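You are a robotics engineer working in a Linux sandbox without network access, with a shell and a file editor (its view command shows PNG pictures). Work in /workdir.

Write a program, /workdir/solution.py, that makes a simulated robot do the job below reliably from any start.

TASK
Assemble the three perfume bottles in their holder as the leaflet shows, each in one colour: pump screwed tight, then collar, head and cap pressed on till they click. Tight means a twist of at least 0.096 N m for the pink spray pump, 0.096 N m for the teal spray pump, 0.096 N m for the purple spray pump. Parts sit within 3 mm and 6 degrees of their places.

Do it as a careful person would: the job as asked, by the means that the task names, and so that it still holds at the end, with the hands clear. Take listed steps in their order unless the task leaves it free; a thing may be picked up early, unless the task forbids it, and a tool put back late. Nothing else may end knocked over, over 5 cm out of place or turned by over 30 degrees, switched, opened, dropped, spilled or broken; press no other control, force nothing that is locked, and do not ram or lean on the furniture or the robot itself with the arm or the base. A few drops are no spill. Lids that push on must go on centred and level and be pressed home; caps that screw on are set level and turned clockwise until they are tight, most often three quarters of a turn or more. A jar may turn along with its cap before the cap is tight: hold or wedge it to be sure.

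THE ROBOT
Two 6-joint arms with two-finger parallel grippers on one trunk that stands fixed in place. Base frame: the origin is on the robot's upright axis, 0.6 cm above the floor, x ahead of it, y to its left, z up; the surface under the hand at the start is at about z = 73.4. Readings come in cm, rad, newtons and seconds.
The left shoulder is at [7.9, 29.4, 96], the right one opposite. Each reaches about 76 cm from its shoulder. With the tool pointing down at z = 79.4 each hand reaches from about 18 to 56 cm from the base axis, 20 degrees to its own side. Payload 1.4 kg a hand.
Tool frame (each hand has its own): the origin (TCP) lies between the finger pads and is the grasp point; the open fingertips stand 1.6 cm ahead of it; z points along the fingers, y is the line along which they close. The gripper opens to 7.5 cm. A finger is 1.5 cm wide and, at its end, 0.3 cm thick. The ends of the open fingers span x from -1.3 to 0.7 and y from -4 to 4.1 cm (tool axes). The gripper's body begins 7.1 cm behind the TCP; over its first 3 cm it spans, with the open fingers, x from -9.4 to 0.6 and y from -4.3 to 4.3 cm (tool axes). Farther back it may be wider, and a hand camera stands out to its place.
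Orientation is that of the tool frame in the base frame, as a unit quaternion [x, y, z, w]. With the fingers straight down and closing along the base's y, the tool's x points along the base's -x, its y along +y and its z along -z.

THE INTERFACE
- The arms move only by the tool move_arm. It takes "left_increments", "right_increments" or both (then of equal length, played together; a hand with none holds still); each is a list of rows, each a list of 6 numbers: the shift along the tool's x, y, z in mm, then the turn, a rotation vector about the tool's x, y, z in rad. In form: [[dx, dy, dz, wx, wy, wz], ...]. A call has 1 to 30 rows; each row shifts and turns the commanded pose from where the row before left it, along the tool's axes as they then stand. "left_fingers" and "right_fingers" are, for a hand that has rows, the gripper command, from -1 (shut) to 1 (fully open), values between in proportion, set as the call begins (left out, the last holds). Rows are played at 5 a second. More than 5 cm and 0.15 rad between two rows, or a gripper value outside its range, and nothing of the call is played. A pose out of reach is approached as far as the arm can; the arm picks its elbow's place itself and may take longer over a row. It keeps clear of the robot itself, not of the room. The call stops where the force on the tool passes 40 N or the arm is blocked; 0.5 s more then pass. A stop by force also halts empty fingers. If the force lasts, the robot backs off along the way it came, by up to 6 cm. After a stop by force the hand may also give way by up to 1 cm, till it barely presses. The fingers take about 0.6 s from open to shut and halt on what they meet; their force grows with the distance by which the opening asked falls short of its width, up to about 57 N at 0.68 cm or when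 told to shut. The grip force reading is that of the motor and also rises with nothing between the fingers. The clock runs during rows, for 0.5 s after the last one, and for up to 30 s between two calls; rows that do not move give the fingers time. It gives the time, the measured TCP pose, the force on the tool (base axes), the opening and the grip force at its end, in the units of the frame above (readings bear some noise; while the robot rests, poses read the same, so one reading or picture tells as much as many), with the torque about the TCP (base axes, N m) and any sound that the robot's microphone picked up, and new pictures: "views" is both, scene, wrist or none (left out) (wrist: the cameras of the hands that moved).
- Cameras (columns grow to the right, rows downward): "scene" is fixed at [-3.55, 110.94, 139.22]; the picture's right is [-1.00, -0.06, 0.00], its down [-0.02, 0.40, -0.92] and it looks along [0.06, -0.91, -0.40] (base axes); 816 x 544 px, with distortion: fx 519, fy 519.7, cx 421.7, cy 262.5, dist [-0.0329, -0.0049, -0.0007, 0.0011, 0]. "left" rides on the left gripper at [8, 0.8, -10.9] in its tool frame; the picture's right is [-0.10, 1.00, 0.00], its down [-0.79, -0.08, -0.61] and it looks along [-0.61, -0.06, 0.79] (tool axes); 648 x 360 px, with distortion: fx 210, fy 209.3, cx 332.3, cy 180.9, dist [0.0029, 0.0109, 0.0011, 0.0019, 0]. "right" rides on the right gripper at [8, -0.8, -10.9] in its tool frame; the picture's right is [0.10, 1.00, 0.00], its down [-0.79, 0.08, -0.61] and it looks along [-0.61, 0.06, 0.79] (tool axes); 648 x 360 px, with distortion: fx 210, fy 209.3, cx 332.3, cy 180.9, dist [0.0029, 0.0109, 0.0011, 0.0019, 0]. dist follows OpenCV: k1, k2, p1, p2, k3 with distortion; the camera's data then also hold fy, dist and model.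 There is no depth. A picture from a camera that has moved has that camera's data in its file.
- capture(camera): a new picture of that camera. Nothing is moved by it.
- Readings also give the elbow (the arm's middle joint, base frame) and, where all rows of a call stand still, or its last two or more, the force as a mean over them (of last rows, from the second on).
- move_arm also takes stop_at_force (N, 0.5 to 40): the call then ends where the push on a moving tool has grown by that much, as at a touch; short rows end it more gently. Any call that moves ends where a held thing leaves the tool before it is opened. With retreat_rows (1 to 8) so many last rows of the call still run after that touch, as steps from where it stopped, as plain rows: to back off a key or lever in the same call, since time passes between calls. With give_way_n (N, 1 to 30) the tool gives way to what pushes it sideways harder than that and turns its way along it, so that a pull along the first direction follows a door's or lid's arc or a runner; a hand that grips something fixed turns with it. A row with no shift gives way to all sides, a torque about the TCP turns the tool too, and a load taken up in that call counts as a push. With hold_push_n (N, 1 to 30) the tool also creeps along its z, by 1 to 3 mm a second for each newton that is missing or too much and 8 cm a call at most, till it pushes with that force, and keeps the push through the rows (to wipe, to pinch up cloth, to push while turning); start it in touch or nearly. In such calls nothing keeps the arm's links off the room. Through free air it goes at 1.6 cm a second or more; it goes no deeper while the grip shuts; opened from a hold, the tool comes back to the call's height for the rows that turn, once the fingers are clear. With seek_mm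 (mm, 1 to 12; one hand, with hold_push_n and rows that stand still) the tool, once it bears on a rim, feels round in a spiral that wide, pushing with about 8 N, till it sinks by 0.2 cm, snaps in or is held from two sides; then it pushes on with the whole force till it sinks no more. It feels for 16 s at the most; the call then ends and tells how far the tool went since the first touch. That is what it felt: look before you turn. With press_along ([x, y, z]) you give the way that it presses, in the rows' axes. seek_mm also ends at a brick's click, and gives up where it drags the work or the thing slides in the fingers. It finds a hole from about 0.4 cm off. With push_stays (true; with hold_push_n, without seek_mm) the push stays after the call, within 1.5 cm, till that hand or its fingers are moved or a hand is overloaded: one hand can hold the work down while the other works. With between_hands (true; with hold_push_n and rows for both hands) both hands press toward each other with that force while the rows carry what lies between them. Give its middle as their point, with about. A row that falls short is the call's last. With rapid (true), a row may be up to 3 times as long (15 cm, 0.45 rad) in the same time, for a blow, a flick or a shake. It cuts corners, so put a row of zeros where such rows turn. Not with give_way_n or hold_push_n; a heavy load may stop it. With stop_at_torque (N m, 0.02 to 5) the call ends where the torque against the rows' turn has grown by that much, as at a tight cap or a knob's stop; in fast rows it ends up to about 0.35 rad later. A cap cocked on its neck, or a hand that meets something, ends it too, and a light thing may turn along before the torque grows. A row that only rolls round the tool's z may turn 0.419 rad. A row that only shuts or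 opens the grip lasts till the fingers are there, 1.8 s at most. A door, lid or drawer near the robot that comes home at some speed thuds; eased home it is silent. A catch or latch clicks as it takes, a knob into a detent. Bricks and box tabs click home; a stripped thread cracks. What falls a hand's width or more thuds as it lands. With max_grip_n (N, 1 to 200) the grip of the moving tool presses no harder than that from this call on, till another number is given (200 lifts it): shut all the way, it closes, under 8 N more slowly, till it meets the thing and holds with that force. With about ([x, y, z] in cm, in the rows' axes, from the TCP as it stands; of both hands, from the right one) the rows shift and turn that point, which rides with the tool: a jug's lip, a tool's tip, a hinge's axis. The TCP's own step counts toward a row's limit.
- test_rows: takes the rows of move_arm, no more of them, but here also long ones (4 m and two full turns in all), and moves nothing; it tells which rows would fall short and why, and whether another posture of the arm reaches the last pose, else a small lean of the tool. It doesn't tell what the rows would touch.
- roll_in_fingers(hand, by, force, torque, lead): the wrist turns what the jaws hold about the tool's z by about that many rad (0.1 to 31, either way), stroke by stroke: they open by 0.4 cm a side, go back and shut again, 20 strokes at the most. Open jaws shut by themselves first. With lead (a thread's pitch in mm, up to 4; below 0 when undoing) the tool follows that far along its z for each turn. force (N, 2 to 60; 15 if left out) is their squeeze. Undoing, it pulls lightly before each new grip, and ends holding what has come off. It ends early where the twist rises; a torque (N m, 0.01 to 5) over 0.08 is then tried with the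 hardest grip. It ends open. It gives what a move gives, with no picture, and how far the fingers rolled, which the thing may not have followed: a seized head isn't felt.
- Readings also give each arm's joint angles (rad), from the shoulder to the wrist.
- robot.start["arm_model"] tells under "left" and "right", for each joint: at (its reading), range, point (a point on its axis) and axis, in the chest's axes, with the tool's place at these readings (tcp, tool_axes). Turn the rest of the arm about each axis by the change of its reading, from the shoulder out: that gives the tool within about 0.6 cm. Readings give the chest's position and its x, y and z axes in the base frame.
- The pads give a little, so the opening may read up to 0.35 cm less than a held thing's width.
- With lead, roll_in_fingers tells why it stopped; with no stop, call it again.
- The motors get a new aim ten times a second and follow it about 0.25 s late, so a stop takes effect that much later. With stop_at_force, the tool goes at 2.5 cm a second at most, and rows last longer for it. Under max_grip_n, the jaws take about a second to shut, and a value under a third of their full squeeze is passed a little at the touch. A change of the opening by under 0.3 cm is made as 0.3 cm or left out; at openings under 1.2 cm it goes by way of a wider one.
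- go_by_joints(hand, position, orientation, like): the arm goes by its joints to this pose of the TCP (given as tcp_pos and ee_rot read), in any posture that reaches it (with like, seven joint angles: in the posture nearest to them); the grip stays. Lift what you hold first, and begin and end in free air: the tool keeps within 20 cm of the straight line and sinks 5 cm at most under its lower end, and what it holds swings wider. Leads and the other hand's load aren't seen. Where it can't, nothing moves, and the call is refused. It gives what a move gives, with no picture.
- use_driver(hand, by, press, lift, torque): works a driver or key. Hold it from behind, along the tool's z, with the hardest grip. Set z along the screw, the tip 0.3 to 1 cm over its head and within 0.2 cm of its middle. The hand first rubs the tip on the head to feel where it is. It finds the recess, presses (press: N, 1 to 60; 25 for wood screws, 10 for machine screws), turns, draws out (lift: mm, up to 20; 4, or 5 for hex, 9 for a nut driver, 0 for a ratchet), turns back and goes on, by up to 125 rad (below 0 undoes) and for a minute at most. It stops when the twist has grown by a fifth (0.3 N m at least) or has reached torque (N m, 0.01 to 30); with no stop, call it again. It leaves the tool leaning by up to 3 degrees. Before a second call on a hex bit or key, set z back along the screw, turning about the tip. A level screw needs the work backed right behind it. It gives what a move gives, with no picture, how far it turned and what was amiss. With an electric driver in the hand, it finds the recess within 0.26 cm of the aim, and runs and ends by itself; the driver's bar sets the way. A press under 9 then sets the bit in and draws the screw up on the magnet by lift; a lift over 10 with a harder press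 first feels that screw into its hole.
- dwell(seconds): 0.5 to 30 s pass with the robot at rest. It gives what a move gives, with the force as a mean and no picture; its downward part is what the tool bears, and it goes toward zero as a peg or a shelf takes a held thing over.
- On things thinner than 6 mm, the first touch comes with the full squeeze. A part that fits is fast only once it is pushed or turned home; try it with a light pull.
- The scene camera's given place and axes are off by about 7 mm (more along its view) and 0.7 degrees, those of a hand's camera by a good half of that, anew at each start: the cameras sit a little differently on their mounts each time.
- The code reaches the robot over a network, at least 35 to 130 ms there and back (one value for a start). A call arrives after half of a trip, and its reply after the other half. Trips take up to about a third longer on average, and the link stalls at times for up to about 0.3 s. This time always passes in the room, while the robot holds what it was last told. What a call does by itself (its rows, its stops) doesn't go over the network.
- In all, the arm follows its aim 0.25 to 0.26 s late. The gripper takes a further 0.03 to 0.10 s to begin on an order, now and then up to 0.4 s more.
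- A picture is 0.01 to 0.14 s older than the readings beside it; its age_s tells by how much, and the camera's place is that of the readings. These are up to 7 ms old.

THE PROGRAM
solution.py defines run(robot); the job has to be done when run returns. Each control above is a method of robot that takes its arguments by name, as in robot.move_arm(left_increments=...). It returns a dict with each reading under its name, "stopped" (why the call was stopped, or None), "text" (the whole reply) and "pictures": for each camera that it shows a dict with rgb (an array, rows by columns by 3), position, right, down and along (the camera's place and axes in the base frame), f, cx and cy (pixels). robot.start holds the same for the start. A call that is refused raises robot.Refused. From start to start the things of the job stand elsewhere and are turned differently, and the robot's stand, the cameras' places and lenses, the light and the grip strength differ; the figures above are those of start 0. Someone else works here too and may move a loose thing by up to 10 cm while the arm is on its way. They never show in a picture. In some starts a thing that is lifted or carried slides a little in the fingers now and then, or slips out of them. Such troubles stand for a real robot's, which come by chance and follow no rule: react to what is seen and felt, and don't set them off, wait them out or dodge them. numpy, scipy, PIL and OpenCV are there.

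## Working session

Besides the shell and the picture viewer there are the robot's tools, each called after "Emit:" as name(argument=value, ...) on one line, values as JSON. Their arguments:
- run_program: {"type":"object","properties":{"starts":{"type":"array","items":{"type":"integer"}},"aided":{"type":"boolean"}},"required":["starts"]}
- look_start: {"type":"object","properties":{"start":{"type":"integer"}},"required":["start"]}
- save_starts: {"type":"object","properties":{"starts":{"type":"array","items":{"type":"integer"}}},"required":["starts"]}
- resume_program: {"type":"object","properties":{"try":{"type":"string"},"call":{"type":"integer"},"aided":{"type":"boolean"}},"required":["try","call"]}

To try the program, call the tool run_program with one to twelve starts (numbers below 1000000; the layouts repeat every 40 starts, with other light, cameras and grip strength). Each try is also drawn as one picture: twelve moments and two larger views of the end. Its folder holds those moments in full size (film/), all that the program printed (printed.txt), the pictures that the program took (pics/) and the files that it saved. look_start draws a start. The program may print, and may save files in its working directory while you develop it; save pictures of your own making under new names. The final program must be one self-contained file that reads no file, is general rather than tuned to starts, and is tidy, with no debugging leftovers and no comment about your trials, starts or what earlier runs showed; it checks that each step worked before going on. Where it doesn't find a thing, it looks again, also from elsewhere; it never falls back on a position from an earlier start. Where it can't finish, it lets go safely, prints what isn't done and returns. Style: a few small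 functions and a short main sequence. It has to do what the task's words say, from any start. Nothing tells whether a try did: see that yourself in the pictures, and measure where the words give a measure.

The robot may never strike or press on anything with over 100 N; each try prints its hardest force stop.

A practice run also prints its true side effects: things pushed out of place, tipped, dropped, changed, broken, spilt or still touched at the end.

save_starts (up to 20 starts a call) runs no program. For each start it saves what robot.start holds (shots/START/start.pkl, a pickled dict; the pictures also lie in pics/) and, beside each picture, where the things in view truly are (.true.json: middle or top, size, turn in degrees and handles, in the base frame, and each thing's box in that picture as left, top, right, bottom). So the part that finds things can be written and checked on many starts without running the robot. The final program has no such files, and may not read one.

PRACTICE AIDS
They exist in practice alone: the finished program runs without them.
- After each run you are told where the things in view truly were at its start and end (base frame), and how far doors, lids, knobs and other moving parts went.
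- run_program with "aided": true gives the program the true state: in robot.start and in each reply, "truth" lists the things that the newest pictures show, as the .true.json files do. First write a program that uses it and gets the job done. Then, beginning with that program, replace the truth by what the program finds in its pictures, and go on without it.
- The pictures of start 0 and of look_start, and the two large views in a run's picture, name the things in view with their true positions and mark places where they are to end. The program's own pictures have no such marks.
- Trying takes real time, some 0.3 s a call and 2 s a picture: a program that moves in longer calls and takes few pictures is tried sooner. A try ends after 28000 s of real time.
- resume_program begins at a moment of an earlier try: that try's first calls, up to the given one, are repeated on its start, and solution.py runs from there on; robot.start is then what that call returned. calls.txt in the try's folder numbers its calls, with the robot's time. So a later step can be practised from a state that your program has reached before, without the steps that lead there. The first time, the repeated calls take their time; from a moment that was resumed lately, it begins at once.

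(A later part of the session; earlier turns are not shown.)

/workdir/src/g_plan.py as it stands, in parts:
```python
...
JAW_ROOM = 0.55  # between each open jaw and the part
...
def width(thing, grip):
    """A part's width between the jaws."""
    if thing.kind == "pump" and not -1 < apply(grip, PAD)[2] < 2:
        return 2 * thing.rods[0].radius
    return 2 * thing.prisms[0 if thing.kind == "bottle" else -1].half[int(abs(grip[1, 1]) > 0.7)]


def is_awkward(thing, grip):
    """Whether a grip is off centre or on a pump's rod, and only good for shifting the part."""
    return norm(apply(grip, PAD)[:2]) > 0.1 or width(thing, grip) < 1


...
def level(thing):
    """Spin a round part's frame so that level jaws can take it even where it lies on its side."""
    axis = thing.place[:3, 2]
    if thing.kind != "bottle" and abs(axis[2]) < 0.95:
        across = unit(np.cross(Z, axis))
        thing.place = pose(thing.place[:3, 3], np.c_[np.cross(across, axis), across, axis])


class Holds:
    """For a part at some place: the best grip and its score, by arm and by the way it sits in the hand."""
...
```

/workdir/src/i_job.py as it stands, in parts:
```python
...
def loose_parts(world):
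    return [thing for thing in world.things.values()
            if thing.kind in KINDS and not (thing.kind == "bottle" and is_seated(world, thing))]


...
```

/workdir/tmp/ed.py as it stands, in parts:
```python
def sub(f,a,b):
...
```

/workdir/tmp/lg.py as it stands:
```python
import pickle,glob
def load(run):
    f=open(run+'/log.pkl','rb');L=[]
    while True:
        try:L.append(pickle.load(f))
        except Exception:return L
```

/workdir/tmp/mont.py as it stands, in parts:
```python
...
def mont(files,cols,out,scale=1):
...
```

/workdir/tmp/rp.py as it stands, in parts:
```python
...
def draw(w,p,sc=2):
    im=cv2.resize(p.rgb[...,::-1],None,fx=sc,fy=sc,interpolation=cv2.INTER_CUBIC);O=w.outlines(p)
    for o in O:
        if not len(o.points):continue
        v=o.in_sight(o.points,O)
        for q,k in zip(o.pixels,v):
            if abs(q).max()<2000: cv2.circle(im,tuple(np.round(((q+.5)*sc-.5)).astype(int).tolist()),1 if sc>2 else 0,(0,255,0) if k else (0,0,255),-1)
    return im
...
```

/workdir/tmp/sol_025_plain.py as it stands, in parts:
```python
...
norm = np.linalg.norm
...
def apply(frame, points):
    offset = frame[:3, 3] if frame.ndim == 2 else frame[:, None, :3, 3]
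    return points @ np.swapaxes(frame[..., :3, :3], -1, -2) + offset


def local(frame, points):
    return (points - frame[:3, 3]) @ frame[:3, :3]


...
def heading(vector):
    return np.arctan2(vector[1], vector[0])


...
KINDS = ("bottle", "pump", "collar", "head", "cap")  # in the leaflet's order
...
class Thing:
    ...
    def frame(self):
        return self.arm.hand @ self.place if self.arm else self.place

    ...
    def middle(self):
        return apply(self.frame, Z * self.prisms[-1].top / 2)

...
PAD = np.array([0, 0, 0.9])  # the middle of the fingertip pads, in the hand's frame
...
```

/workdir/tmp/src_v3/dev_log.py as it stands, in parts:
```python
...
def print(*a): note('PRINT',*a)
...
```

```bash
cd /workdir && cat src/h_handle.py src/dev_log.py
```

```text
# ---------------------------------------------------------------- handling

GRIP_FORCE, SCREW_GRIP, PRESS_GRIP, USUAL_PUSH, MOST_PUSH = 25, 30, 40, 21, 29  # N
TIGHT = 0.096 + 0.05  # N m: the twist that is asked for, and what the wrist's friction adds to its reading
STROKE_STEP = np.pi / 18
THREAD = 6 * np.pi  # rad from where a pump rests loosely to where it is tight
NUDGED = np.array([0.15, 0.15, 0.02, 0.005, 0.005, 0.04])  # doubt about a part that the jaws have just met or left
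CARRIED = np.array([0.015, 0.003, 0.015, 0.001, 0.004, 0.001])  # the same, in the hand's axes, for one in the jaws
SLID = np.array([0.2, 0.01, 0.2, 0.005, 0.07, 0.005])  # and for one that has slid in them
# Heights above its seat at which a part can catch on a rim, and the steps in which to feel for the opening.
RIMS = {"bottle": [(1.55, 0.13)], "pump": [(4.7, 0.3), (1.45, 0.12)], "collar": [(1.45, 0.08)],
        "head": [(0.2, 0.12)], "cap": [(1.25, 0.1)]}
FEELERS = np.array([[0, 0], [1, 0], [-1, 0], [0, 0.6], [0, -0.6], [2, 0], [-2, 0], [0, 0], [1, 0.8], [-1, -0.8],
                    [1, -0.8], [-1, 0.8], [3, 0], [-3, 0]])  # along and across the camera's view


def pocket(world, colour):
    offset = [0, POCKET_STEP * (1 - COLOURS.index(colour)), POCKET_FLOOR]
    return world.things["pale", "holder"].frame @ pose(offset, rot(Z * np.pi / 2))


def seat(world, thing):
    """The place where a part comes to rest before it is screwed or pressed home."""
    if thing.kind == "bottle":
        return pocket(world, thing.colour)
    return pose(apply(world.things[thing.colour, "bottle"].frame, SEATS[thing.kind][0] * Z))


def is_seated(world, thing):
    off, margin = inv(seat(world, thing)) @ thing.frame, 1.2 if thing.turned else 0.4
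    return norm(off[:2, 3]) < margin and -1.2 < off[2, 3] < margin and off[2, 2] > 0.99


def track(world, arm, thing, deviations):
    """Look at a part and, if it fits badly, try whether it has moved farther. Tells whether it is there."""
    world.doubt(str(thing), deviations)
    share = arm.look().get(thing, 1)
    for factor in (1, 2.5):
        if share < 0.42:
            state = world.state()
            world.doubt(str(thing), factor * (SLID if thing.arm else 0.4 * LYING))
            better = world.observe(arm.picture).get(thing, 0)
            if better > share + 0.2:
                share = better
            else:
                world.restore(state)
    return share > 0.25


def reach(world, arm, thing, grip):
    """Bring the open jaws down round a part."""
    def above(height):
        return raised(thing.frame @ grip, height)

    def check(doubt):
        if not track(world, arm, thing, doubt * STANDING):
            world.lose(thing)
            raise Trouble(f"the {thing} isn't where it was")
        if thing.tumbled and is_reversed(world, arm.picture, thing):
            world.add(end_for_end(thing), 0.2 * STANDING)
            raise Trouble(f"the {thing} lies the other way round")
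        let_rest(world, thing)

    arm.tried.append(above(0))
    travel(world, arm, above(HOVER))
    check(0.1)
    if not np.isfinite(rate(world, arm, above(0), width(thing, grip) + 0.2, own_parts(world, thing), [0.2])):
        raise Trouble(f"there is less room round the {thing} than it seemed")
    arm.slide(above(4.5), 2, opening=opening_for(thing, grip))
    check(0.03)
    arm.settle(above(3.5), 0.15)
    arm.slide(above(0.7))
    arm.look()
    arm.settle(above(0), 0.1)
    if norm(gap(arm.hand, above(0))[:3]) > 0.7:
        raise Trouble(f"the {arm.side} hand doesn't get to the {thing}")
    arm.look()


def own_parts(world, thing):
    """The things that the hand may come close to when it has this part."""
    return [thing, world.things.get((thing.colour, "bottle"))] if thing.arm or thing.frame[2, 3] > 5 else [thing]


def shut(arm, size, force):
    arm.play([arm.command] * 7, opening=0, max_grip_n=force)
    if not max(size - 0.55, 0.04) < arm.opening < size + 0.45:
        raise Trouble(f"the {arm.side} jaws shut to {arm.opening} cm on something {size:.1f} cm wide")


def centre(world, thing):
    """The jaws hold a part in their middle and square to them."""
    axes = thing.place[:3, :3]
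    across = axes @ axes[1].round() if thing.kind == "bottle" else unit(Y - axes[1, 2] * axes[:, 2])
    thing.place = pose(axes=rot(np.cross(across, Y))) @ thing.place
    thing.place[1, 3] = 0
    world.fade(world.slots[str(thing)][1::2], 0)
    world.doubt(str(thing), [0, 0.03, 0, 0.01, 0, 0.01])


def grasp(world, arm, thing, grip):
    reach(world, arm, thing, grip)
    thing.handled, thing.turned = True, 0
    shut(arm, width(thing, grip), GRIP_FORCE)
    track(world, arm, thing, NUDGED)
    world.hand_over(thing, arm)
    centre(world, thing)
    arm.least_opening, arm.clicks = max(arm.opening - 0.6, arm.opening / 2), 0


def check_hold(world, arm):
    return track(world, arm, arm.held, CARRIED)


def pick(world, arm, thing, grip):
    grasp(world, arm, thing, grip)
    arm.slide(raised(arm.hand, HOVER), 2)
    check_hold(world, arm)


def rate_places(world, arm, place):
    """The scores of the hand poses that bring the held part to a place, and these poses."""
    thing = arm.held
    hands = place @ symmetries(thing) @ inv(thing.place)
    return rate(world, arm, hands, arm.opening + JAW_ROOM, own_parts(world, thing), (0.4, 2, 5, HOVER - 1)), hands


def carry(world, arm, place):
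    """Take the held part to above a place. Gives the turn about its own axis that suits the arm."""
    thing, (scores, hands) = arm.held, rate_places(world, arm, place)
    if not np.isfinite(scores.max()):
        raise Trouble(f"the {thing} can't be set down as it is held")
    arm.tried.append(hands[scores.argmax()])
    travel(world, arm, shifted(arm.tried[-1], HOVER * Z))
    check_hold(world, arm)
    return symmetries(thing)[scores.argmax()]


def lower(arm, goal, rim, depth):
    """Creep down toward a pose, keeping to its line till the rim is passed, until the part rests or is deep enough."""
    def lag():
        return arm.reading[2, 3] - arm.command[2, 3]

    first_lag = free_lag = lag()
    arm.slack, most_force = arm.aim() - arm.posture.joints, max(arm.force[2], 0) + 5
    for _ in range(80):
        off = gap(arm.hand, goal)
        over = -off[2] - rim
        if over > 0.15:
            free_lag = min(lag(), first_lag + 0.9)
        if -off[2] < depth or lag() - free_lag > (0.6 if over > -0.45 else 1.0) or arm.force[2] > most_force:
            break
        astray = norm(off[:2]) > 0.05 and -0.2 < over < 0.3 and lag() - free_lag < 0.3
        twist = off * np.r_[[0.6 * (over > -0.45)] * 2, 0, [0.3] * 3] - np.r_[(0.03 if astray else 0.15) * Z, 0, 0, 0]
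        arm.drive([arm.aim() + arm.change_to(nudge(arm.hand, twist))])
    return arm.hand[2, 3] - goal[2, 3]


def press(arm, force):
    """Push the held part down, harder and harder. Tells whether it has clicked."""
    goal = arm.hand
    arm.play([arm.command] * 2, opening=0, max_grip_n=PRESS_GRIP)
    for _ in range(force // 2):
        off = gap(arm.hand, goal)
        if arm.clicks or arm.force[2] > force or off[2] > 2.2:
            break
        straighten = arm.change_to(nudge(arm.hand, off * [0.5, 0.5, 0, 0.5, 0.5, 0.5]))
        arm.drive([arm.aim() + straighten + arm.strain(3)] * 2)
    arm.relax()
    return arm.clicks > 0


def sticks(world, arm):
    """Lift the held part a little, and tell whether its bottle comes along."""
    bottle, low = world.things[arm.held.colour, "bottle"], arm.hand
    foot = bottle.frame[2, 3]
    arm.settle(shifted(low, 0.8 * Z), 0.15)
    track(world, arm, bottle, [0.1, 0.1, 0.5, 0.02, 0.02, 0.02])
    lifted = bottle.frame[2, 3] > foot + 0.3
    if lifted:
        lower(arm, low, 0, -1)
        track(world, arm, bottle, [0.1, 0.1, 0.5, 0.02, 0.02, 0.02])
    return lifted


def press_home(world, arm, force):
    """Press the held part on. Where it sticks half way, let it right itself, grip it anew and press harder."""
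    if not press(arm, force) and sticks(world, arm):
        for _ in range(3):
            arm.play([arm.command] * 3, opening=arm.opening + JAW_ROOM)
            shut(arm, arm.opening - JAW_ROOM, GRIP_FORCE)
            if press(arm, MOST_PUSH):
                return True
        thing = arm.held
        world.hand_over(thing, None)
        raise Trouble(f"the {thing} sticks but doesn't click")
    return arm.clicks > 0


def insert(world, arm, spin):
    """Lower the held part onto its seat, feeling for the opening where it catches; press it home if it clicks."""
    thing = arm.held

    def goal(height, aside=(0, 0)):
        across = arm.hand[:3, 1]
        shift = height * Z + aside[0] * np.cross(across, Z) + aside[1] * across
        return shifted(seat(world, thing) @ spin @ inv(thing.place), shift)

    def enter(rim, aside):
        arm.settle(goal(rim + 0.7, aside), 0.1)
        check_hold(world, arm)
        arm.settle(goal(rim + 0.45, aside), 0.08)
        height = lower(arm, goal(0, aside), rim, rim - 0.7 if rim > 2 else -1)
        if thing.kind in KINDS[2:] and height < 0.9:
            thing.presses += 1
            return press_home(world, arm, USUAL_PUSH if thing.presses % 4 else MOST_PUSH)
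        if thing.kind == "bottle" and 0.3 < height < 1.1:
            press(arm, 5)
            return gap(goal(0), arm.hand)[2] < 0.7
        if height > rim - 0.7 or rim < 2:
            arm.relax()
        return height < rim - 0.7

    arm.slide(goal(5.8 if thing.kind == "pump" else 3.8), 2)
    if not check_hold(world, arm) and thing.kind != "head":  # the fingers hide most of a head
        raise Trouble(f"the {thing} has shifted in the jaws")
    for rim, step in RIMS[thing.kind]:
        arm.slide(goal(rim + 0.9), 0.5)
        if not any(enter(rim, step * feeler) for feeler in FEELERS):
            raise Trouble(f"the {thing} doesn't go home")


def withdraw(world, arm, thing):
    """Open the jaws and rise."""
    arm.play([arm.command] * 3, opening=arm.opening + 2 * JAW_ROOM)
    track(world, arm, thing, NUDGED + [0, 0, 0.1, 0, 0, 0])
    arm.slide(shifted(arm.hand, 4 * Z), 1.5)
    track(world, arm, thing, 0.3 * NUDGED)
    arm.slide(shifted(arm.hand, (HOVER - 4) * Z), 2.5)
    if not track(world, arm, thing, 0.3 * NUDGED):
        world.lose(thing)


def put_down(world, arm, place):
    thing = arm.held
    goal = place @ carry(world, arm, place) @ inv(thing.place)
    arm.slide(shifted(goal, 1.2 * Z), 2)
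    arm.look()
    height = lower(arm, goal, 0, -1)
    arm.relax()
    if height > 1.5:
        raise Trouble(f"the {thing} doesn't get down to the table")
    world.hand_over(thing, None)
    world.doubt(str(thing), 0.3 * LYING * [0, 0, 1, 1, 1, 0])
    let_rest(world, thing)
    withdraw(world, arm, thing)


def plan_strokes(world, pump):
    """The arm and the grips along the longest clockwise stroke that it can give a pump."""
    choices = shifted(grips(pump)[::-1, :len(TILTS)][:, np.abs(TILTS) < 1], 0.3 * Z)
    best, most = None, 0
    for arm in world.arms:
        scores = rate(world, arm, seat(world, pump) @ choices, 3.2, own_parts(world, pump), (-0.6, 2, 5, HOVER))
        for way, start in zip(*np.nonzero(np.isfinite(scores.T))):
            order = (start + np.arange(16)) % len(choices)
            worst = np.minimum.accumulate(scores[order, way])
            worth = (worst + 3 * (-choices[0, way, 2, 2] - 1)) * np.sqrt(np.arange(16) + 1e-9)
            if worth.max() > most and worth.argmax() > 2:
                best, most = (arm, choices[order[:worth.argmax() + 1], way]), worth.max()
    if not best:
        raise Trouble(f"no arm can turn the {pump}")
    return best


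def stroke(arm, pump, path):
    """Grip the pump, turn it, let go and turn back. Tells whether the twist showed it to be tight."""
    hands = pose(pump.frame[:3, 3]) @ path
    arm.settle(hands[0], 0.1)
    slack = arm.aim() - arm.exact_joints(arm.hand)
    joints = np.array([arm.exact_joints(hand) + slack for hand in hands])
    shut(arm, width(pump, path[0]), SCREW_GRIP)
    done, hard = 1, []
    while done < len(joints) and sum(hard[-4:]) < 3:
        steps = joints[done:done + (1 if any(hard[-2:]) else 4)]
        arm.drive(steps + arm.strain(2))
        hard.append(arm.moment[2] > TIGHT)
        done += len(steps)
        pump.turned += len(steps) * STROKE_STEP
    arm.play([arm.command] * 3, opening=arm.opening + 2 * JAW_ROOM)
    arm.drive(joints[:done][::-1])
    return sum(hard[-4:]) >= 3


def screw(world, pump):
    """Turn a pump down its thread, stroke by stroke, till it is tight."""
    bottle = world.things[pump.colour, "bottle"]
    arm, path = plan_strokes(world, pump)
    pump.place = pose(pump.place[:3, 3])
    reach(world, arm, pump, path[0])
    while pump.turned < 2 * THREAD:
        tight = stroke(arm, pump, path)
        world.doubt(str(bottle), 0.3 * NUDGED * [1, 1, 0, 0, 0, 1])
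        world.doubt(str(pump), [0.05, 0.05, 0.08, 0, 0, 0])
        world.constrain(pump, seat(world, pump), [0.02, 0.02, 9, 0.01, 0.01, 9], bottle)
        arm.look()
        if tight and (pump.turned > 0.9 * THREAD or local(bottle.frame, pump.frame[:3, 3])[2] < np.mean(SEATS["pump"])):
            world.fasten(pump)
            return withdraw(world, arm, bottle)
    raise Trouble(f"the {pump} doesn't get tight")

import pickle, time, traceback, functools, builtins
np.set_printoptions(precision=2,suppress=True,linewidth=170)
NAMES={'bottle':'perfume bottle','pump':'spray pump','collar':'bottle collar','head':'spray head','cap':'bottle cap'}
class Rec:
    def __init__(s,robot):
        s._r=robot;s.start=robot.start;s.Refused=robot.Refused;s.n=0;s.f=open('log.pkl','wb');pickle.dump(('start',{},robot.start),s.f);s.truth={t['name']:t for t in robot.start.get('truth',[])}
    def __getattr__(s,name):
        if name.startswith('_'): raise AttributeError(name)
        def call(**k):
            o=getattr(s._r,name)(**k);s.n+=1;pickle.dump((name,k,o),s.f);s.f.flush()
            s.truth.update({t['name']:t for t in o.get('truth') or []})
            x={k:v for k,v in o.items() if not k.startswith(('left','right','chest','time','text','truth','pictures','head pan','stops so')) and v}
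            if x or 'out of reach' in o['text']:note('  !',x,'reach' if 'out of reach' in o['text'] else '')
            return o
        return call
NOTES=None
def note(*a):
    global NOTES
    NOTES=NOTES or open('notes.txt','w')
    builtins.print(f'[{REC.n}]',*a,file=NOTES,flush=True)
def print(*a): note('PRINT',*a)
OVER=None
_look=Arm.look
def _dev_look(self):
    global OVER
    r=_look(self);OVER=OVER or open('over.pkl','wb')
    p=self.picture;O=self.world.outlines(p);D=[]
    for o in O:
        if len(o.points):
            D.append((o.pixels.astype(np.float16),o.in_sight(o.points,O)))
            if o.thing.kind=='pump':
                q=p.project(apply(o.view,np.outer(np.arange(-4.27,2.5,.42),Z)));D.append((q,np.zeros(len(q),bool)))
    pickle.dump((REC.n,D),OVER);OVER.flush()
    low={str(k):(round(float(v),2),k.misses) for k,v in r.items() if (v<.45 and k.arm) or (k.misses>2 and k.kind in KINDS)}
    if low:note('  low',low)
    return r
Arm.look=_dev_look
def tru(t):
    x=REC.truth.get(t.colour+' '+NAMES[t.kind]);b=REC.truth.get(t.colour+' perfume bottle')
    if not x or not b:return ''
    if x is b: return f"T {x['centre']} tilt {x['tilt']}"
    return f"T {np.array(x['centre'][:2])-b['centre'][:2]} top {x['foot_top_z'][1]-b['foot_top_z'][0]:.1f} yaw {x['yaw']} tilt {x['tilt']} btilt {b['tilt']}"
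def save(w):
    def th(t):return {k:v for k,v in vars(t).items() if k not in('arm','prisms','rods')}|dict(arm=t.arm and t.arm.side,prisms=[vars(p) for p in t.prisms],rods=[vars(p) for p in t.rods])
    d=dict(cov=w.covariance,slots={(k.side if isinstance(k,Arm) else k):v for k,v in w.slots.items()},
      arms=[{k:(v if k not in('world','posture','robot','picture') else None) for k,v in vars(a).items()}|{'pj':a.posture.joints,'pl':a.posture.lash} for a in w.arms],
      things=[th(t) for t in w.things.values()],lost=[th(t) for t in w.lost.values()])
    pickle.dump((REC.n,d),SAVES);SAVES.flush()
def hook(name,before=None,after=None):
    f=globals()[name]
    def g(*a,**k):
        if before:before(*a,**k)
        r=f(*a,**k)
        if after:after(r,*a,**k)
        return r
    globals()[name]=g
def lean(h):return round(float(np.degrees(np.arctan2(-h[2,0],-h[2,2]))))
hook('advance',lambda w,t:(save(w),note('ADVANCE',t,t.middle,f'up {t.frame[2,2]:.2f} cpu {time.process_time():.0f}')))
hook('search',lambda w,c,k:(save(w),note('SEARCH',c,k)))
hook('find_part',None,lambda r,w,p,t:(r[0]<.5 or REC.n>60) and note('  found',t,round(r[0],2),r[1].middle,round(r[1].frame[2,2],1)))
hook('plan_move',None,lambda r,w,t,aside=False:note('  plan',t,*((round(r[0].score,1),r[0].arm.side,'seat' if r[1] else r[0].target[:3,3],'lean',lean(t.frame@r[0].grip),'rel',lean(r[0].grip),'w',width(t,r[0].grip)) if r[0] else ['NONE'])))
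hook('pick',None,lambda r,w,a,t,g:note('  picked',a.opening,a.squeeze,gap(inv(g),t.place)))
hook('lower',None,lambda r,a,g,rim,d:note('  lower',*(gap(g,a.hand)[:3]*10).round(1),tru(a.held)))
hook('sticks',None,lambda r,w,a:note('  sticks',r,tru(a.held)))
hook('press',None,lambda r,a,f:note('  press',r,f,a.opening,tru(a.held)))
hook('plan_strokes',None,lambda r,w,p:note('  strokes',r[0].side,len(r[1]),lean(r[1][0])))
hook('stroke',None,lambda r,a,p,path:(r or p.turned>21) and note('  stroke',r,round(p.turned,1),local(a.world.things[p.colour,'bottle'].frame,p.frame[:3,3]),tru(p)))
_run=run
def run(robot):
    global REC,SAVES
    REC=Rec(robot);SAVES=open('saves.pkl','wb')
    try:_run(REC)
    except Exception:note(traceback.format_exc())
    note('END',f'cpu {time.process_time():.0f}')
```

```bash
cd /workdir && cat tmp/ed.py tmp/dry.py tmp/mkw.py tmp/sum.sh; cat build.sh; ls tmp/*.pkl | head -50; df -h . | tail -1; du -sh runs
```

```text
def sub(f,a,b):
    f='/workdir/src/'+{'a':'a_geom','b':'b_things','c':'c_vision','d':'d_world','e':'e_arm','f':'f_find','g':'g_plan','h':'h_handle','i':'i_job','v':'dev_log'}[f]+'.py'
    s=open(f).read()
    if isinstance(a,tuple):
        assert s.count(a[0])==1,(a[0],s.count(a[0]));i=s.index(a[0]);j=s.index(a[1],i+1) if a[1] else len(s);s=s[:i]+b+s[j:]
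    else:
        assert s.count(a)==1,(f,a,s.count(a));s=s.replace(a,b)
    open(f,'w').write(s)
from rp import *
import solution as S,multiprocessing,traceback,os,pickle
def world(run):
    w,P,T=replay(run,46);w.overview=P=P[:20]
    find_fixtures(w,P);find_parts(w,P);review(w,P);review(w,P)
    for (c,k),t in list(w.lost.items()):
        x=T.get(c+' '+NAMES[k])
        if x and k!='pump':w.add(t.at(pose([x['centre'][0]-.3,x['centre'][1],0])),STANDING*.01)
    return w
def one(run):
    out=[];s=run.split('start')[1];t0=time.time()
    w=world(run)
    def play(a,commands,opening=None,**k):
        a.command=a.reading=commands[-1];a.squeeze=0
        if opening is not None:a.opening=opening
        a.take(Posture(a.aim(),np.zeros(6)))
    Arm.play=play;Arm.look=lambda a:{}
    for a in w.arms:a.command=a.reading
    S.shut=lambda a,size,f:setattr(a,'opening',size)
    def lower(a,goal,rim,depth):a.settle(shifted(goal,max(depth,0)*Z),.01);return max(depth,0)-.05
    S.lower=lower;S.press_home=lambda w,a,f:True;S.print=lambda x:out.append('!'+x[20:])
    def search(w,c,k):raise Trouble('lost '+c+k)
    S.search=search;S.stroke=lambda a,p,path:setattr(p,"turned",20) or True
    lean=lambda h:round(float(np.degrees(np.arctan2(-h[2,0],-h[2,2]))))
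    pm,ps,ca=S.plan_move,S.plan_strokes,S.carry
    def plan_move(w,t,aside=False):
        r=pm(w,t,aside)
        if not r[0] or r[0].score<4.5 or aside or (not r[1] and (t.kind!='pump' or is_awkward(t,r[0].grip))): out.append(f"{t.colour[:2]}-{t.kind[:4]}:"+(f"{r[0].score:.1f}{r[0].arm.side[0]}{lean(t.frame@r[0].grip)}{'t' if width(t,r[0].grip)<1 else 'o' if is_awkward(t,r[0].grip) else ''}>{lean(r[0].grip) if r[1] else 'T'}" if r[0] else 'NONE'))
        return r
    def plan_strokes(w,p):r=ps(w,p);len(r[1])<12 and out.append(f"S{len(r[1])}/{lean(r[1][0])}");return r
    S.plan_move,S.plan_strokes=plan_move,plan_strokes
    try:S.fetch_early(w);out.append("|");S.assemble(w)
    except Exception:out.append(traceback.format_exc())
    o=[x for i,x in enumerate(out) if out[:i].count(x)<2 or x[0]=='S']
    return f"{s} left {len(steps_left(w))} {time.time()-t0:.0f}s "+' '.join(o)
if __name__=='__main__':
    for r in multiprocessing.Pool(2,maxtasksperchild=1).imap(one,sorted(sum([glob.glob('/workdir/runs/'+a) for a in sys.argv[1:]],[]),key=lambda r:int(r.split('start')[1]))):print(r,flush=True)
# cache surveyed worlds
from dry import *
def mk(run):
    w=world(run)
    for a in w.arms:a.robot=None;a.reply=None
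    w.pictures=None
    pickle.dump(w,open('/workdir/tmp/w%s.pkl'%run.split('start')[1],'wb'))
if __name__=='__main__':
    multiprocessing.Pool(2,maxtasksperchild=1).map(mk,sum([glob.glob('/workdir/runs/'+a) for a in sys.argv[1:]],[]),1)
#!/bin/bash
for d in /workdir/runs/$1; do echo "== $(basename $d)"; grep -E "PRINT|SEARCH|Error|NONE|END|stopped|reach$|press False" $d/notes.txt | sed 's/PRINT Trying again, since//; s/T \[.*//' | cut -c1-130 | head -${2:-12}; done
#!/bin/bash
cd /workdir; cat src/[a-m]_*.py "$@" > solution.py; python3 -m py_compile solution.py
tmp/B2.pkl
tmp/poses26.pkl
tmp/poses29.pkl
tmp/tk.pkl
tmp/w0.pkl
tmp/w1.pkl
tmp/w10.pkl
tmp/w11.pkl
tmp/w12.pkl
tmp/w13.pkl
tmp/w14.pkl
tmp/w15.pkl
tmp/w16.pkl
tmp/w17.pkl
tmp/w18.pkl
tmp/w19.pkl
tmp/w2.pkl
tmp/w20.pkl
tmp/w21.pkl
tmp/w22.pkl
tmp/w23.pkl
tmp/w24.pkl
tmp/w25.pkl
tmp/w26.pkl
tmp/w27.pkl
tmp/w28.pkl
tmp/w3.pkl
tmp/w30.pkl
tmp/w4.pkl
tmp/w5.pkl
tmp/w6.pkl
tmp/w7.pkl
tmp/w8.pkl
tmp/w9.pkl
/dev/vda        252G   12G   70G  15% /
8.3G	runs
```

```bash
cd /workdir && cat tmp/rp.py tmp/rr.py tmp/show.py tmp/tr.py tmp/slim.py
```

```text
import sys;sys.path[:0]=['/workdir','/workdir/tmp']
from lg import *;from mont import *;from solution import *
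import types,time
np.set_printoptions(precision=2,suppress=True,linewidth=170)
NAMES={'bottle':'perfume bottle','pump':'spray pump','collar':'bottle collar','head':'spray head','cap':'bottle cap'}
def replay(run,upto=10**9):
    L=load(run)[:upto];w=World(types.SimpleNamespace(start=L[0][2]));T={};P=[]
    for n,k,o in L:
        T.update({t['name']:t for t in o.get('truth') or []})
        if n=='start' or 'left_tcp_pos' not in o: continue
        for a in w.arms:
            if a.side+'_increments' in k:
                a.read(o)
                if a.side in o['pictures']: P.append(Picture(o['pictures'][a.side],a))
    for a in w.arms: a.calibrate_mount([p for p in P if p.arm is a][:10])
    w.pictures=P
    return w,P,T
def draw(w,p,sc=2):
    im=cv2.resize(p.rgb[...,::-1],None,fx=sc,fy=sc,interpolation=cv2.INTER_CUBIC);O=w.outlines(p)
    for o in O:
        if not len(o.points):continue
        v=o.in_sight(o.points,O)
        for q,k in zip(o.pixels,v):
            if abs(q).max()<2000: cv2.circle(im,tuple(np.round(((q+.5)*sc-.5)).astype(int).tolist()),1 if sc>2 else 0,(0,255,0) if k else (0,0,255),-1)
    return im
def restore(run,call,pictures=False):
    import pickle
    run='/workdir/runs/'+run;f=open(run+'/saves.pkl','rb')
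    while 1:
        n,d=pickle.load(f)
        if n>=call:break
    f=open(run+'/log.pkl','rb');w=World(types.SimpleNamespace(start=pickle.load(f)[2]))
    for i in range(45 if pictures else 0):
        _,k,o=pickle.load(f)
        for a in w.arms:
            if a.side+'_increments' in k:
                a.read(o)
                if a.side in o['pictures'] and len(w.overview)<20:w.overview.append(Picture(o['pictures'][a.side],a))
    A={a.side:a for a in w.arms};w.covariance=d['cov'];w.slots={A.get(k,k):v for k,v in d['slots'].items()}
    for a,x in zip(w.arms,d['arms']):
        vars(a).update({k:v for k,v in x.items() if v is not None});a.posture=Posture(x['pj'],x['pl'])
    def th(x):
        t=Thing(x['kind'],x['colour']);vars(t).update(x);t.arm=A.get(x['arm'])
        for k in('prisms','rods'):
            setattr(t,k,[])
            for v in x[k]:p=Prism(0,1,1);vars(p).update(v);getattr(t,k).append(p)
        return (t.colour,t.kind),t
    w.things=dict(map(th,d['things']));w.lost=dict(map(th,d['lost']));w.call=n
    return w
# replay a run through its own program (without dev hooks)
import sys,pickle,types,os,numpy as np
NAMES={'bottle':'perfume bottle','pump':'spray pump','collar':'bottle collar','head':'spray head','cap':'bottle cap'}
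class Done(BaseException):pass
class Rob:
    class Refused(Exception):pass
    def __init__(s,run,upto=10**9):
        s.f=open(f'/workdir/runs/{run}/log.pkl','rb');s.start=pickle.load(s.f)[2];s.n=0;s.upto=upto;s.truth={t['name']:t for t in s.start.get('truth') or []}
    def move_arm(s,**k):
        if s.n>=s.upto:raise Done
        try:_,kk,o=pickle.load(s.f)
        except EOFError:raise Done
        s.n+=1;s.truth.update({t['name']:t for t in o.get('truth') or []})
        if set(k)!=set(kk):print('DIVERGED',s.n);raise Done
        return o
    def true(s,t):return s.truth.get(t.colour+' '+NAMES[t.kind])
def module(run):
    src=open(f'/workdir/runs/{run}/solution.py').read().split('\nimport pickle, time')[0]
    S=types.ModuleType('S');sys.modules['S']=S;exec(compile(src,'S','exec'),S.__dict__);return S
def go(S,R):
    try:S.run(R)
    except Done:pass
import sys;sys.path[:0]=['/workdir/tmp']
from lg import *;from mont import *;import os
run=glob.glob('/workdir/runs/'+sys.argv[1]+'*')[0] if not os.path.isdir('/workdir/runs/'+sys.argv[1]) else '/workdir/runs/'+sys.argv[1]
mode=sys.argv[2];want=[int(x) for x in sys.argv[3:]]
O={}
try:
    f=open(run+'/over.pkl','rb')
    while 1:n,D=pickle.load(f);O[n]=D
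except Exception:pass
f=open(run+'/log.pkl','rb');n=-1;ims=[]
while want:
    try:name,k,o=pickle.load(f);n+=1
    except Exception:break
    if n>=want[0] and o.get('pictures'):
        want.pop(0);p=list(o['pictures'].values())[-1]
        sc={'f':1,'z':3,'n':3,'m':2}[mode];im=cv2.resize(p['rgb'][...,::-1],None,fx=sc,fy=sc,interpolation=cv2.INTER_CUBIC)
        for P,V in O.get(n,[]) if mode!='n' else []:
            for q,v in zip(P,V):
                if abs(q).max()<2000: cv2.circle(im,tuple(np.round(((q+.5)*sc-.5)).astype(int).tolist()),1 if sc>1 else 0,(0,255,0) if v else (0,0,255),-1)
        if mode in'zn':im=im[80*3:260*3,225*3:441*3].copy()
        if mode=='m':im=im[30*2:280*2,170*2:494*2].copy()
        cv2.putText(im,str(n),(5,20),0,.7,(0,255,255),2);ims.append(im)
mont(ims,min(3,len(ims)),'/workdir/tmp/a.png',.8 if mode!='f' else 1)
import sys,pickle,numpy as np
sys.path[:0]=['/workdir'];from solution import *
NAMES={'bottle':'perfume bottle','pump':'spray pump','collar':'bottle collar','head':'spray head','cap':'bottle cap'}
run,c,kind,a,b=sys.argv[1:6];a,b=int(a),int(b)
f=open(f'/workdir/runs/{run}/log.pkl','rb');n=-1;T={};p0=None;C={}
while n<b:
    name,k,o=pickle.load(f);n+=1;T.update({t['name']:t for t in o.get('truth') or []})
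    rd=lambda s:pose(o[s+'_tcp_pos'],Rotation.from_quat(o[s+'_ee_rot']).as_matrix())
    if n==0:C={s:rd(s) for s in('left','right')};continue
    s='left' if 'left_increments' in k else 'right'
    for r in k.get(s+'_increments',[]):C[s]=C[s]@nudge(pose(),np.array(r)/[10,10,10,1,1,1])
    if o['stopped']:C[s]=rd(s)
    if n<a:continue
    p=rd(s)[:3,3];p0=p if p0 is None else p0
    x,bo=T[c+' '+NAMES[kind]],T[c+' perfume bottle']
    f3=lambda v:' '.join(f'{10*u:.1f}' for u in v)
    print(n,'P' if o['pictures'] else '','read',f3(p-p0),'| lag',*np.round((C[s][:3,3]-p)*10).astype(int),'| T',*np.round((np.array(x['centre'])-bo['centre'])*10).astype(int),'t',x['tilt'],bo['tilt'],'| F',*np.round(o[s+'_ft_force']).astype(int),o.get('heard') or '')
# strip pictures from logs for fast analysis
import pickle,glob,os,sys
def slim(d):
    if not os.path.exists(d+'/slim.pkl'):
        f=open(d+'/log.pkl','rb');L=[]
        while 1:
            try:n,k,o=pickle.load(f)
            except Exception:break
            o['pictures']=list(o['pictures']);L.append((n,k,o))
        pickle.dump(L,open(d+'/slim.pkl','wb'))
    return pickle.load(open(d+'/slim.pkl','rb'))
```

```bash
cd /workdir && export OMP_NUM_THREADS=1 && cat > tmp/far.py <<'E'
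from rp import *
import pickle,solution as S
for n in sys.argv[1:]:
    w=pickle.load(open(f'/workdir/tmp/w{n}.pkl','rb'))
    for a in w.arms:a.tried=[]
    H=w.things['pale','holder'].frame
    print(n,'holder',H[:3,3],round(heading(H[:,0]),2),'leaflet foot',apply(w.things['middle','leaflet'].frame,-8.5*X),'block',w.things['white','block'].frame[:3,3],list(w.lost))
    for t in w.things.values():
        if t.kind in KINDS:
            d=min(norm(t.middle[:2]-a.shoulder[:2]) for a in w.arms)
            if d>56:
                level(t)
                print('  ',t,t.middle,round(d,1),'loc',local(H,t.middle),'all',Holds(w,t,t.frame).scores.max().round(1),'alone',Holds(w,t,t.frame,list(w.things.values())).scores.max().round(1))
E
cd tmp && python3 far.py 3 4 7 15 17 28; ls ../shots | wc -l; ls ../shots/4 ../shots/4/*
```

```text
3 holder [ 49.97 -11.77  -0.01] -0.24 leaflet foot [70.55 -9.6  -0.01] block [ 41.44 -29.44   0.  ] []
   pink bottle [63.98 15.34  3.11] 59.8 loc [ 7.23 29.64  3.16] all 2.9 alone 2.9
   pink cap [66.62  5.63  1.79] 65.3 loc [12.09 20.83  1.85] all 2.9 alone 3.0
   purple pump [ 59.16 -10.85   1.12] 56.5 loc [8.71 3.05 1.15] all 2.3 alone 2.5
4 holder [55.57  3.5  -0.  ] 0.82 leaflet foot [74.04 10.04 -0.02] block [ 66.52 -12.36   0.  ] []
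   teal cap [58.24 -7.15  1.8 ] 57.0 loc [-5.93 -9.25  1.75] all 3.2 alone 3.3
   teal collar [ 68.87 -22.31   0.82] 63.3 loc [ -9.68 -27.38   0.7 ] all 3.0 alone 3.1
   purple collar [67.07 -5.9   0.83] 65.7 loc [  1.03 -14.83   0.79] all -inf alone 2.9
   purple head [67.32  4.8   0.66] 66.3 loc [ 9.   -7.67  0.68] all 2.5 alone 2.5
   pink collar [ 78.6  -11.     0.82] 75.0 loc [  5.22 -26.71   0.77] all -inf alone -inf
7 holder [48.91  7.35 -0.  ] 0.17 leaflet foot [69.44  8.73 -0.01] block [ 48.  -12.2   0. ] []
   pink bottle [63.11  7.67  3.12] 61.3 loc [14.04 -2.04  3.18] all 3.0 alone 3.0
   teal collar [ 72.32 -21.28   0.82] 66.9 loc [ 18.35 -32.11   0.84] all 2.9 alone 2.9
   purple collar [59.72 -1.09  0.82] 61.0 loc [  9.26 -10.12   0.85] all 3.2 alone 3.2
   pink pump [ 68.66 -12.95   1.25] 64.9 loc [ 16.12 -23.29   1.28] all 2.0 alone 2.7
15 holder [49.72 -8.99 -0.01] -0.21 leaflet foot [ 69.94 -12.15  -0.01] block [ 41.79 -26.74   0.  ] []
   teal cap [64.42 10.47  1.79] 61.6 loc [10.4  22.06  1.88] all 3.2 alone 3.2
   pink pump [63.62  2.04  1.07] 64.0 loc [11.35 13.64  1.14] all 1.2 alone 1.9
   teal pump [59.3  -6.46  1.02] 58.3 loc [8.86 4.43 1.07] all 2.0 alone 2.4
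   purple pump [ 61.47 -15.3    1.12] 57.4 loc [12.79 -3.77  1.16] all 3.2 alone 3.2
17 holder [ 52.31 -14.26   0.01] -0.22 leaflet foot [ 71.97 -15.59  -0.01] block [ 44.14 -32.01   0.  ] []
   pink cap [66.9 12.4  1.8] 63.4 loc [ 8.41 29.2   1.86] all 3.1 alone 3.1
   purple head [61.68  6.11  0.65] 60.6 loc [ 4.7  21.92  0.68] all 3.2 alone 3.2
28 holder [52.14 -1.47 -0.  ] 0.22 leaflet foot [69.61  9.47 -0.01] block [ 52.12 -20.89   0.  ] []
   teal bottle [59.96 -2.79  3.12] 60.4 loc [ 7.35 -2.97  3.15] all 3.0 alone 3.0
   pink collar [66.77 -5.24  0.82] 65.6 loc [13.48 -6.82  0.87] all -inf alone 2.9
   purple collar [ 63.42 -14.99   0.81] 59.4 loc [  8.12 -15.63   0.81] all 2.8 alone 3.2
   purple pump [ 67.7  -24.89   1.03] 61.9 loc [ 10.17 -26.21   1.01] all 1.1 alone 2.9
   purple head [63.15  9.51  0.65] 60.7 loc [13.12  8.36  0.74] all 3.1 alone 3.2
40
../shots/4/start.pkl

../shots/4:
pics
start.pkl

../shots/4/pics:
000_left.json
000_left.png
000_left.true.json
000_right.json
000_right.png
000_right.true.json
000_scene.json
000_scene.png
000_scene.true.json
```

Emit:
look_start(start=4)

```text
time: 0.0
left_tcp_pos: [31.27, 24.19, 96.93]
left_ee_rot: [0.0, 1.0, 0.003, -0.002]
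left_ft_force: [0.1, 0.0, -0.5]
left_moment: [0.03, 0.03, -0.01]
left_gripper_width: 7.49
left_finger_force: 0.1
left_joint angles: [0.195, 0.119, 0.0, 1.742, 1.285, 1.576, 0.195]
left_elbow: [11.04, 28.99, 122.18]
right_tcp_pos: [28.72, -42.5, 96.62]
right_ee_rot: [0.001, 1.0, -0.007, 0.0]
right_ft_force: [0.6, 0.2, -0.2]
right_moment: [0.02, 0.02, 0.0]
right_gripper_width: 7.49
right_finger_force: 0.2
right_joint angles: [-0.424, 0.096, 0.0, 1.778, 1.26, 1.583, -0.422]
right_elbow: [10.1, -31.89, 122.3]
chest position: [-0.02, 0.02, 96.0]
chest axes: [[1.0, -0.0002, 0.0], [0.0002, 1.0, 0.0], [0.0, 0.0, 1.0]]
pictures: runs/028_start4/pics/000_scene.png, runs/028_start4/pics/000_right.png, runs/028_start4/pics/000_left.png
```

```bash
cd /workdir && export OMP_NUM_THREADS=1 && cat > tmp/far2.py <<'E'
from rp import *
import pickle,solution as S
ims=[]
for n,idx in (('4',(16,18,19)),('28',(6,16,18))):
    w=pickle.load(open(f'/workdir/tmp/w{n}.pkl','rb'))
    for i in idx: ims.append(draw(w,w.overview[i],1))
mont(ims,3,'/workdir/tmp/a.png',1)
E
cd tmp && python3 far2.py
```

```text
(no output)
```

View /workdir/tmp/a.png

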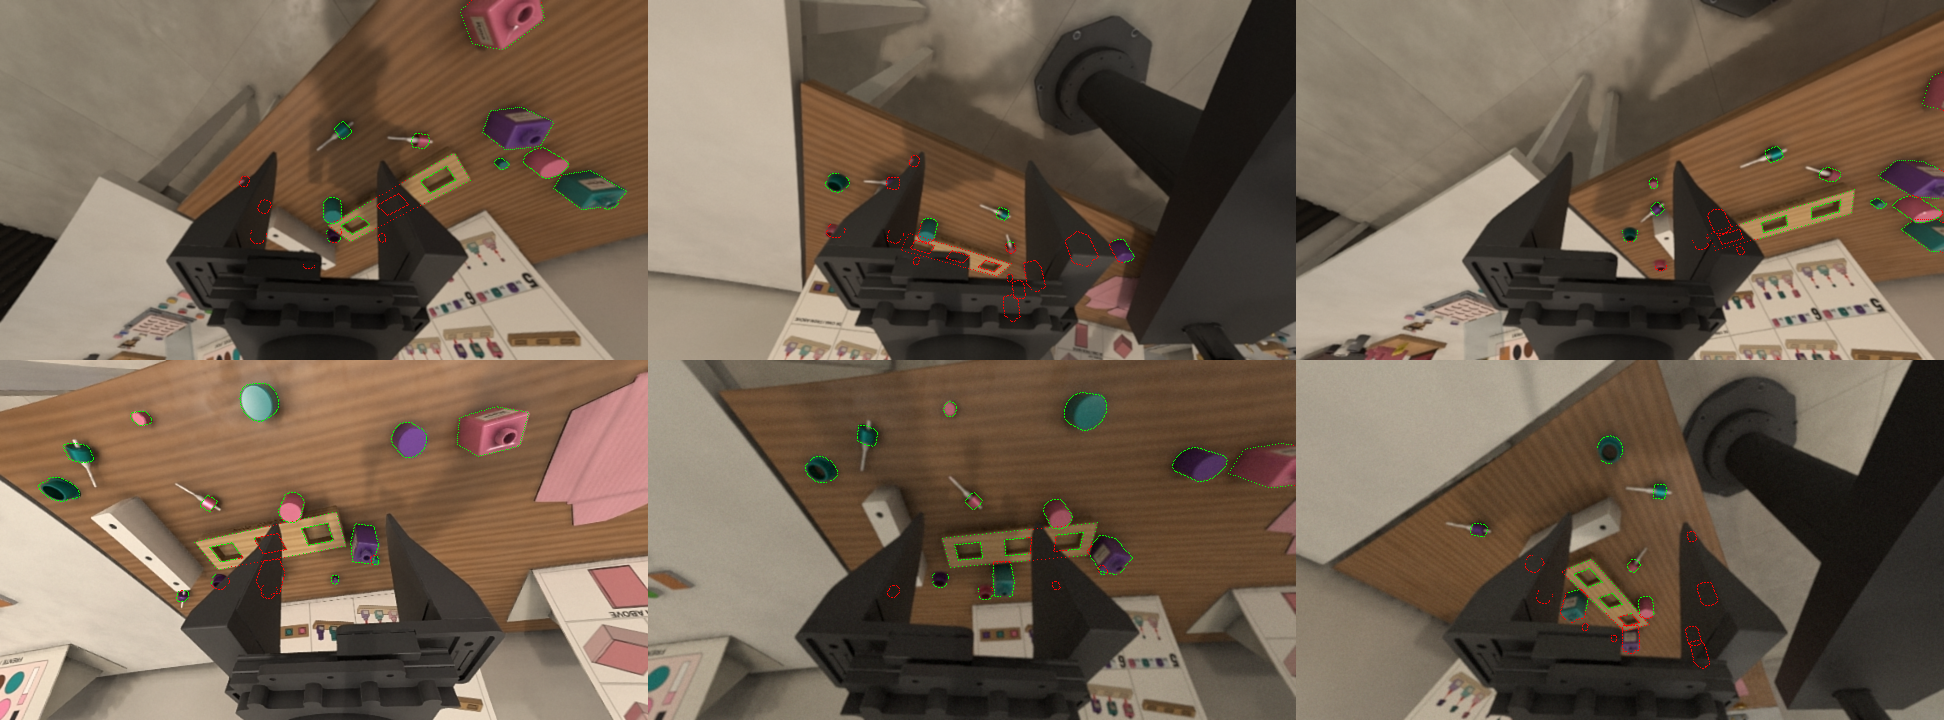

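```bash
cd /workdir && export OMP_NUM_THREADS=1 && cat > tmp/far3.py <<'E'
from rp import *
import pickle,solution as S
for n,key in (('28',('pink','collar')),('4',('purple','collar'))):
    w=pickle.load(open(f'/workdir/tmp/w{n}.pkl','rb'))
    for a in w.arms:a.tried=[]
    t=w.things[key];L=loose_parts(w)
    print(n,'no loose',Holds(w,t,t.frame,L).scores.max())
    for k,f in w.things.items():
        if f.kind not in KINDS:print('  without',k,Holds(w,t,t.frame,L+[f]).scores.max())
    old=S.TILTS;S.TILTS=np.radians(np.arange(30,55,1.));h=Holds(w,t,t.frame,L);print(h.scores.reshape(2,3,-1).max(0).round(1));S.TILTS=old
    print([a.errors[:2].round(3) for a in w.arms])
E
cd tmp && python3 far3.py
```

```text
28 no loose -inf
  without ('pale', 'holder') 2.8891202691667783
  without ('white', 'block') 1.267093426298168
  without ('middle', 'leaflet') -inf
  without ('left', 'leaflet') -inf
  without ('right', 'leaflet') -inf
[[-inf -inf -inf -inf -inf -inf -inf -inf -inf -inf -inf -inf -inf  1.6 -inf -inf  1.6  1.1 -inf -inf -inf -inf -inf -inf -inf]
 [-inf -inf -inf -inf -inf -inf -inf -inf -inf -inf -inf -inf -inf -inf -inf -inf  0.6 -inf -inf -inf -inf -inf -inf -inf -inf]
 [-inf -inf -inf -inf -inf -inf -inf -inf -inf -inf -inf -inf -inf  1.  -inf -inf -inf -inf -inf -inf -inf -inf -inf -inf -inf]]
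[array([[ -0.06,   0.24, -73.36,  -0.  ,  -0.02,   0.  ],
       [  0.01,   0.01,  -0.01,   0.01,  -0.02,  -0.05]]), array([[ -0.49,  -0.23, -73.49,  -0.  ,  -0.01,  -0.  ],
       [ -0.01,   0.01,  -0.01,   0.01,   0.02,  -0.01]])]
4 no loose -inf
  without ('pale', 'holder') 1.5988225730284806
  without ('white', 'block') -inf
  without ('middle', 'leaflet') -inf
  without ('left', 'leaflet') -inf
  without ('right', 'leaflet') -inf
[[-inf -inf -inf -inf -inf -inf -inf -inf -inf -inf -inf -inf -inf -inf -inf -inf -inf -inf -inf -inf -inf -inf -inf -inf -inf]
 [-inf -inf -inf -inf -inf -inf -inf -inf -inf -inf -inf -inf -inf -inf -inf -inf -inf -inf -inf -inf -inf -inf -inf -inf -inf]
 [-inf -inf -inf -inf -inf -inf -inf -inf -inf -inf -inf -inf -inf -inf -inf -inf -inf -inf -inf -inf -inf -inf -inf -inf -inf]]
[array([[ -0.46,   0.24, -74.35,  -0.  ,  -0.02,   0.  ],
       [  0.  ,   0.03,  -0.01,  -0.03,  -0.01,   0.03]]), array([[ -0.04,  -0.19, -74.55,   0.  ,  -0.03,   0.  ],
       [ -0.  ,   0.02,  -0.02,  -0.03,   0.02,   0.02]])]
```

```bash
cd /workdir && export OMP_NUM_THREADS=1 && python3 - <<'E'
import sys;sys.path[:0]=['tmp']
from ed import sub
sub('g',"TILTS = np.radians(np.arange(-132, 133, 6))","TILTS = np.radians([*range(-132, 133, 6), 44, 46])  # finer where the hand reaches farthest")
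sub('g',('def is_awkward','def raised'),'''def awkwardness(thing, grip):
    """A grip that is off centre, or worse, on a pump's rod, is only good for shifting the part."""
    return 1.5 if width(thing, grip) < 1 else 0.7 if norm(apply(grip, PAD)[:2]) > 0.1 else 0


def opening_for(thing, grip):
    size = width(thing, grip)
    return size + (1.3 if size > 1 and awkwardness(thing, grip) else 2) * JAW_ROOM


''')
sub('g',"(opening_for(thing, grip), is_awkward(thing, grip))","(opening_for(thing, grip), awkwardness(thing, grip))")
sub('g',"- 0.7 * penalty","- penalty")
E
sed -i 's/is_awkward/awkwardness/g' tmp/dry.py; ./build.sh; cd tmp; python3 dry.py '025_start28' '025_start27' '025_start24' '025_start23'; cd ..; ./build.sh src/dev_log.py; rm -rf tmp/src_v4; cp -r src tmp/src_v4
```

```text
23 left 0 61s te-pump:3.2r18t>T te-coll:6.2l36>T | S10/36
24 left 0 60s | pi-pump:3.2l18t>T te-pump:5.1l6o>T
27 left 0 50s pi-pump:3.4r31t>T pu-pump:2.9r4t>T | S11/30
28 left 0 57s pu-pump:3.9r30o>T pi-coll:4.6r46>T | pu-bott:6.9l12>T S10/30
```

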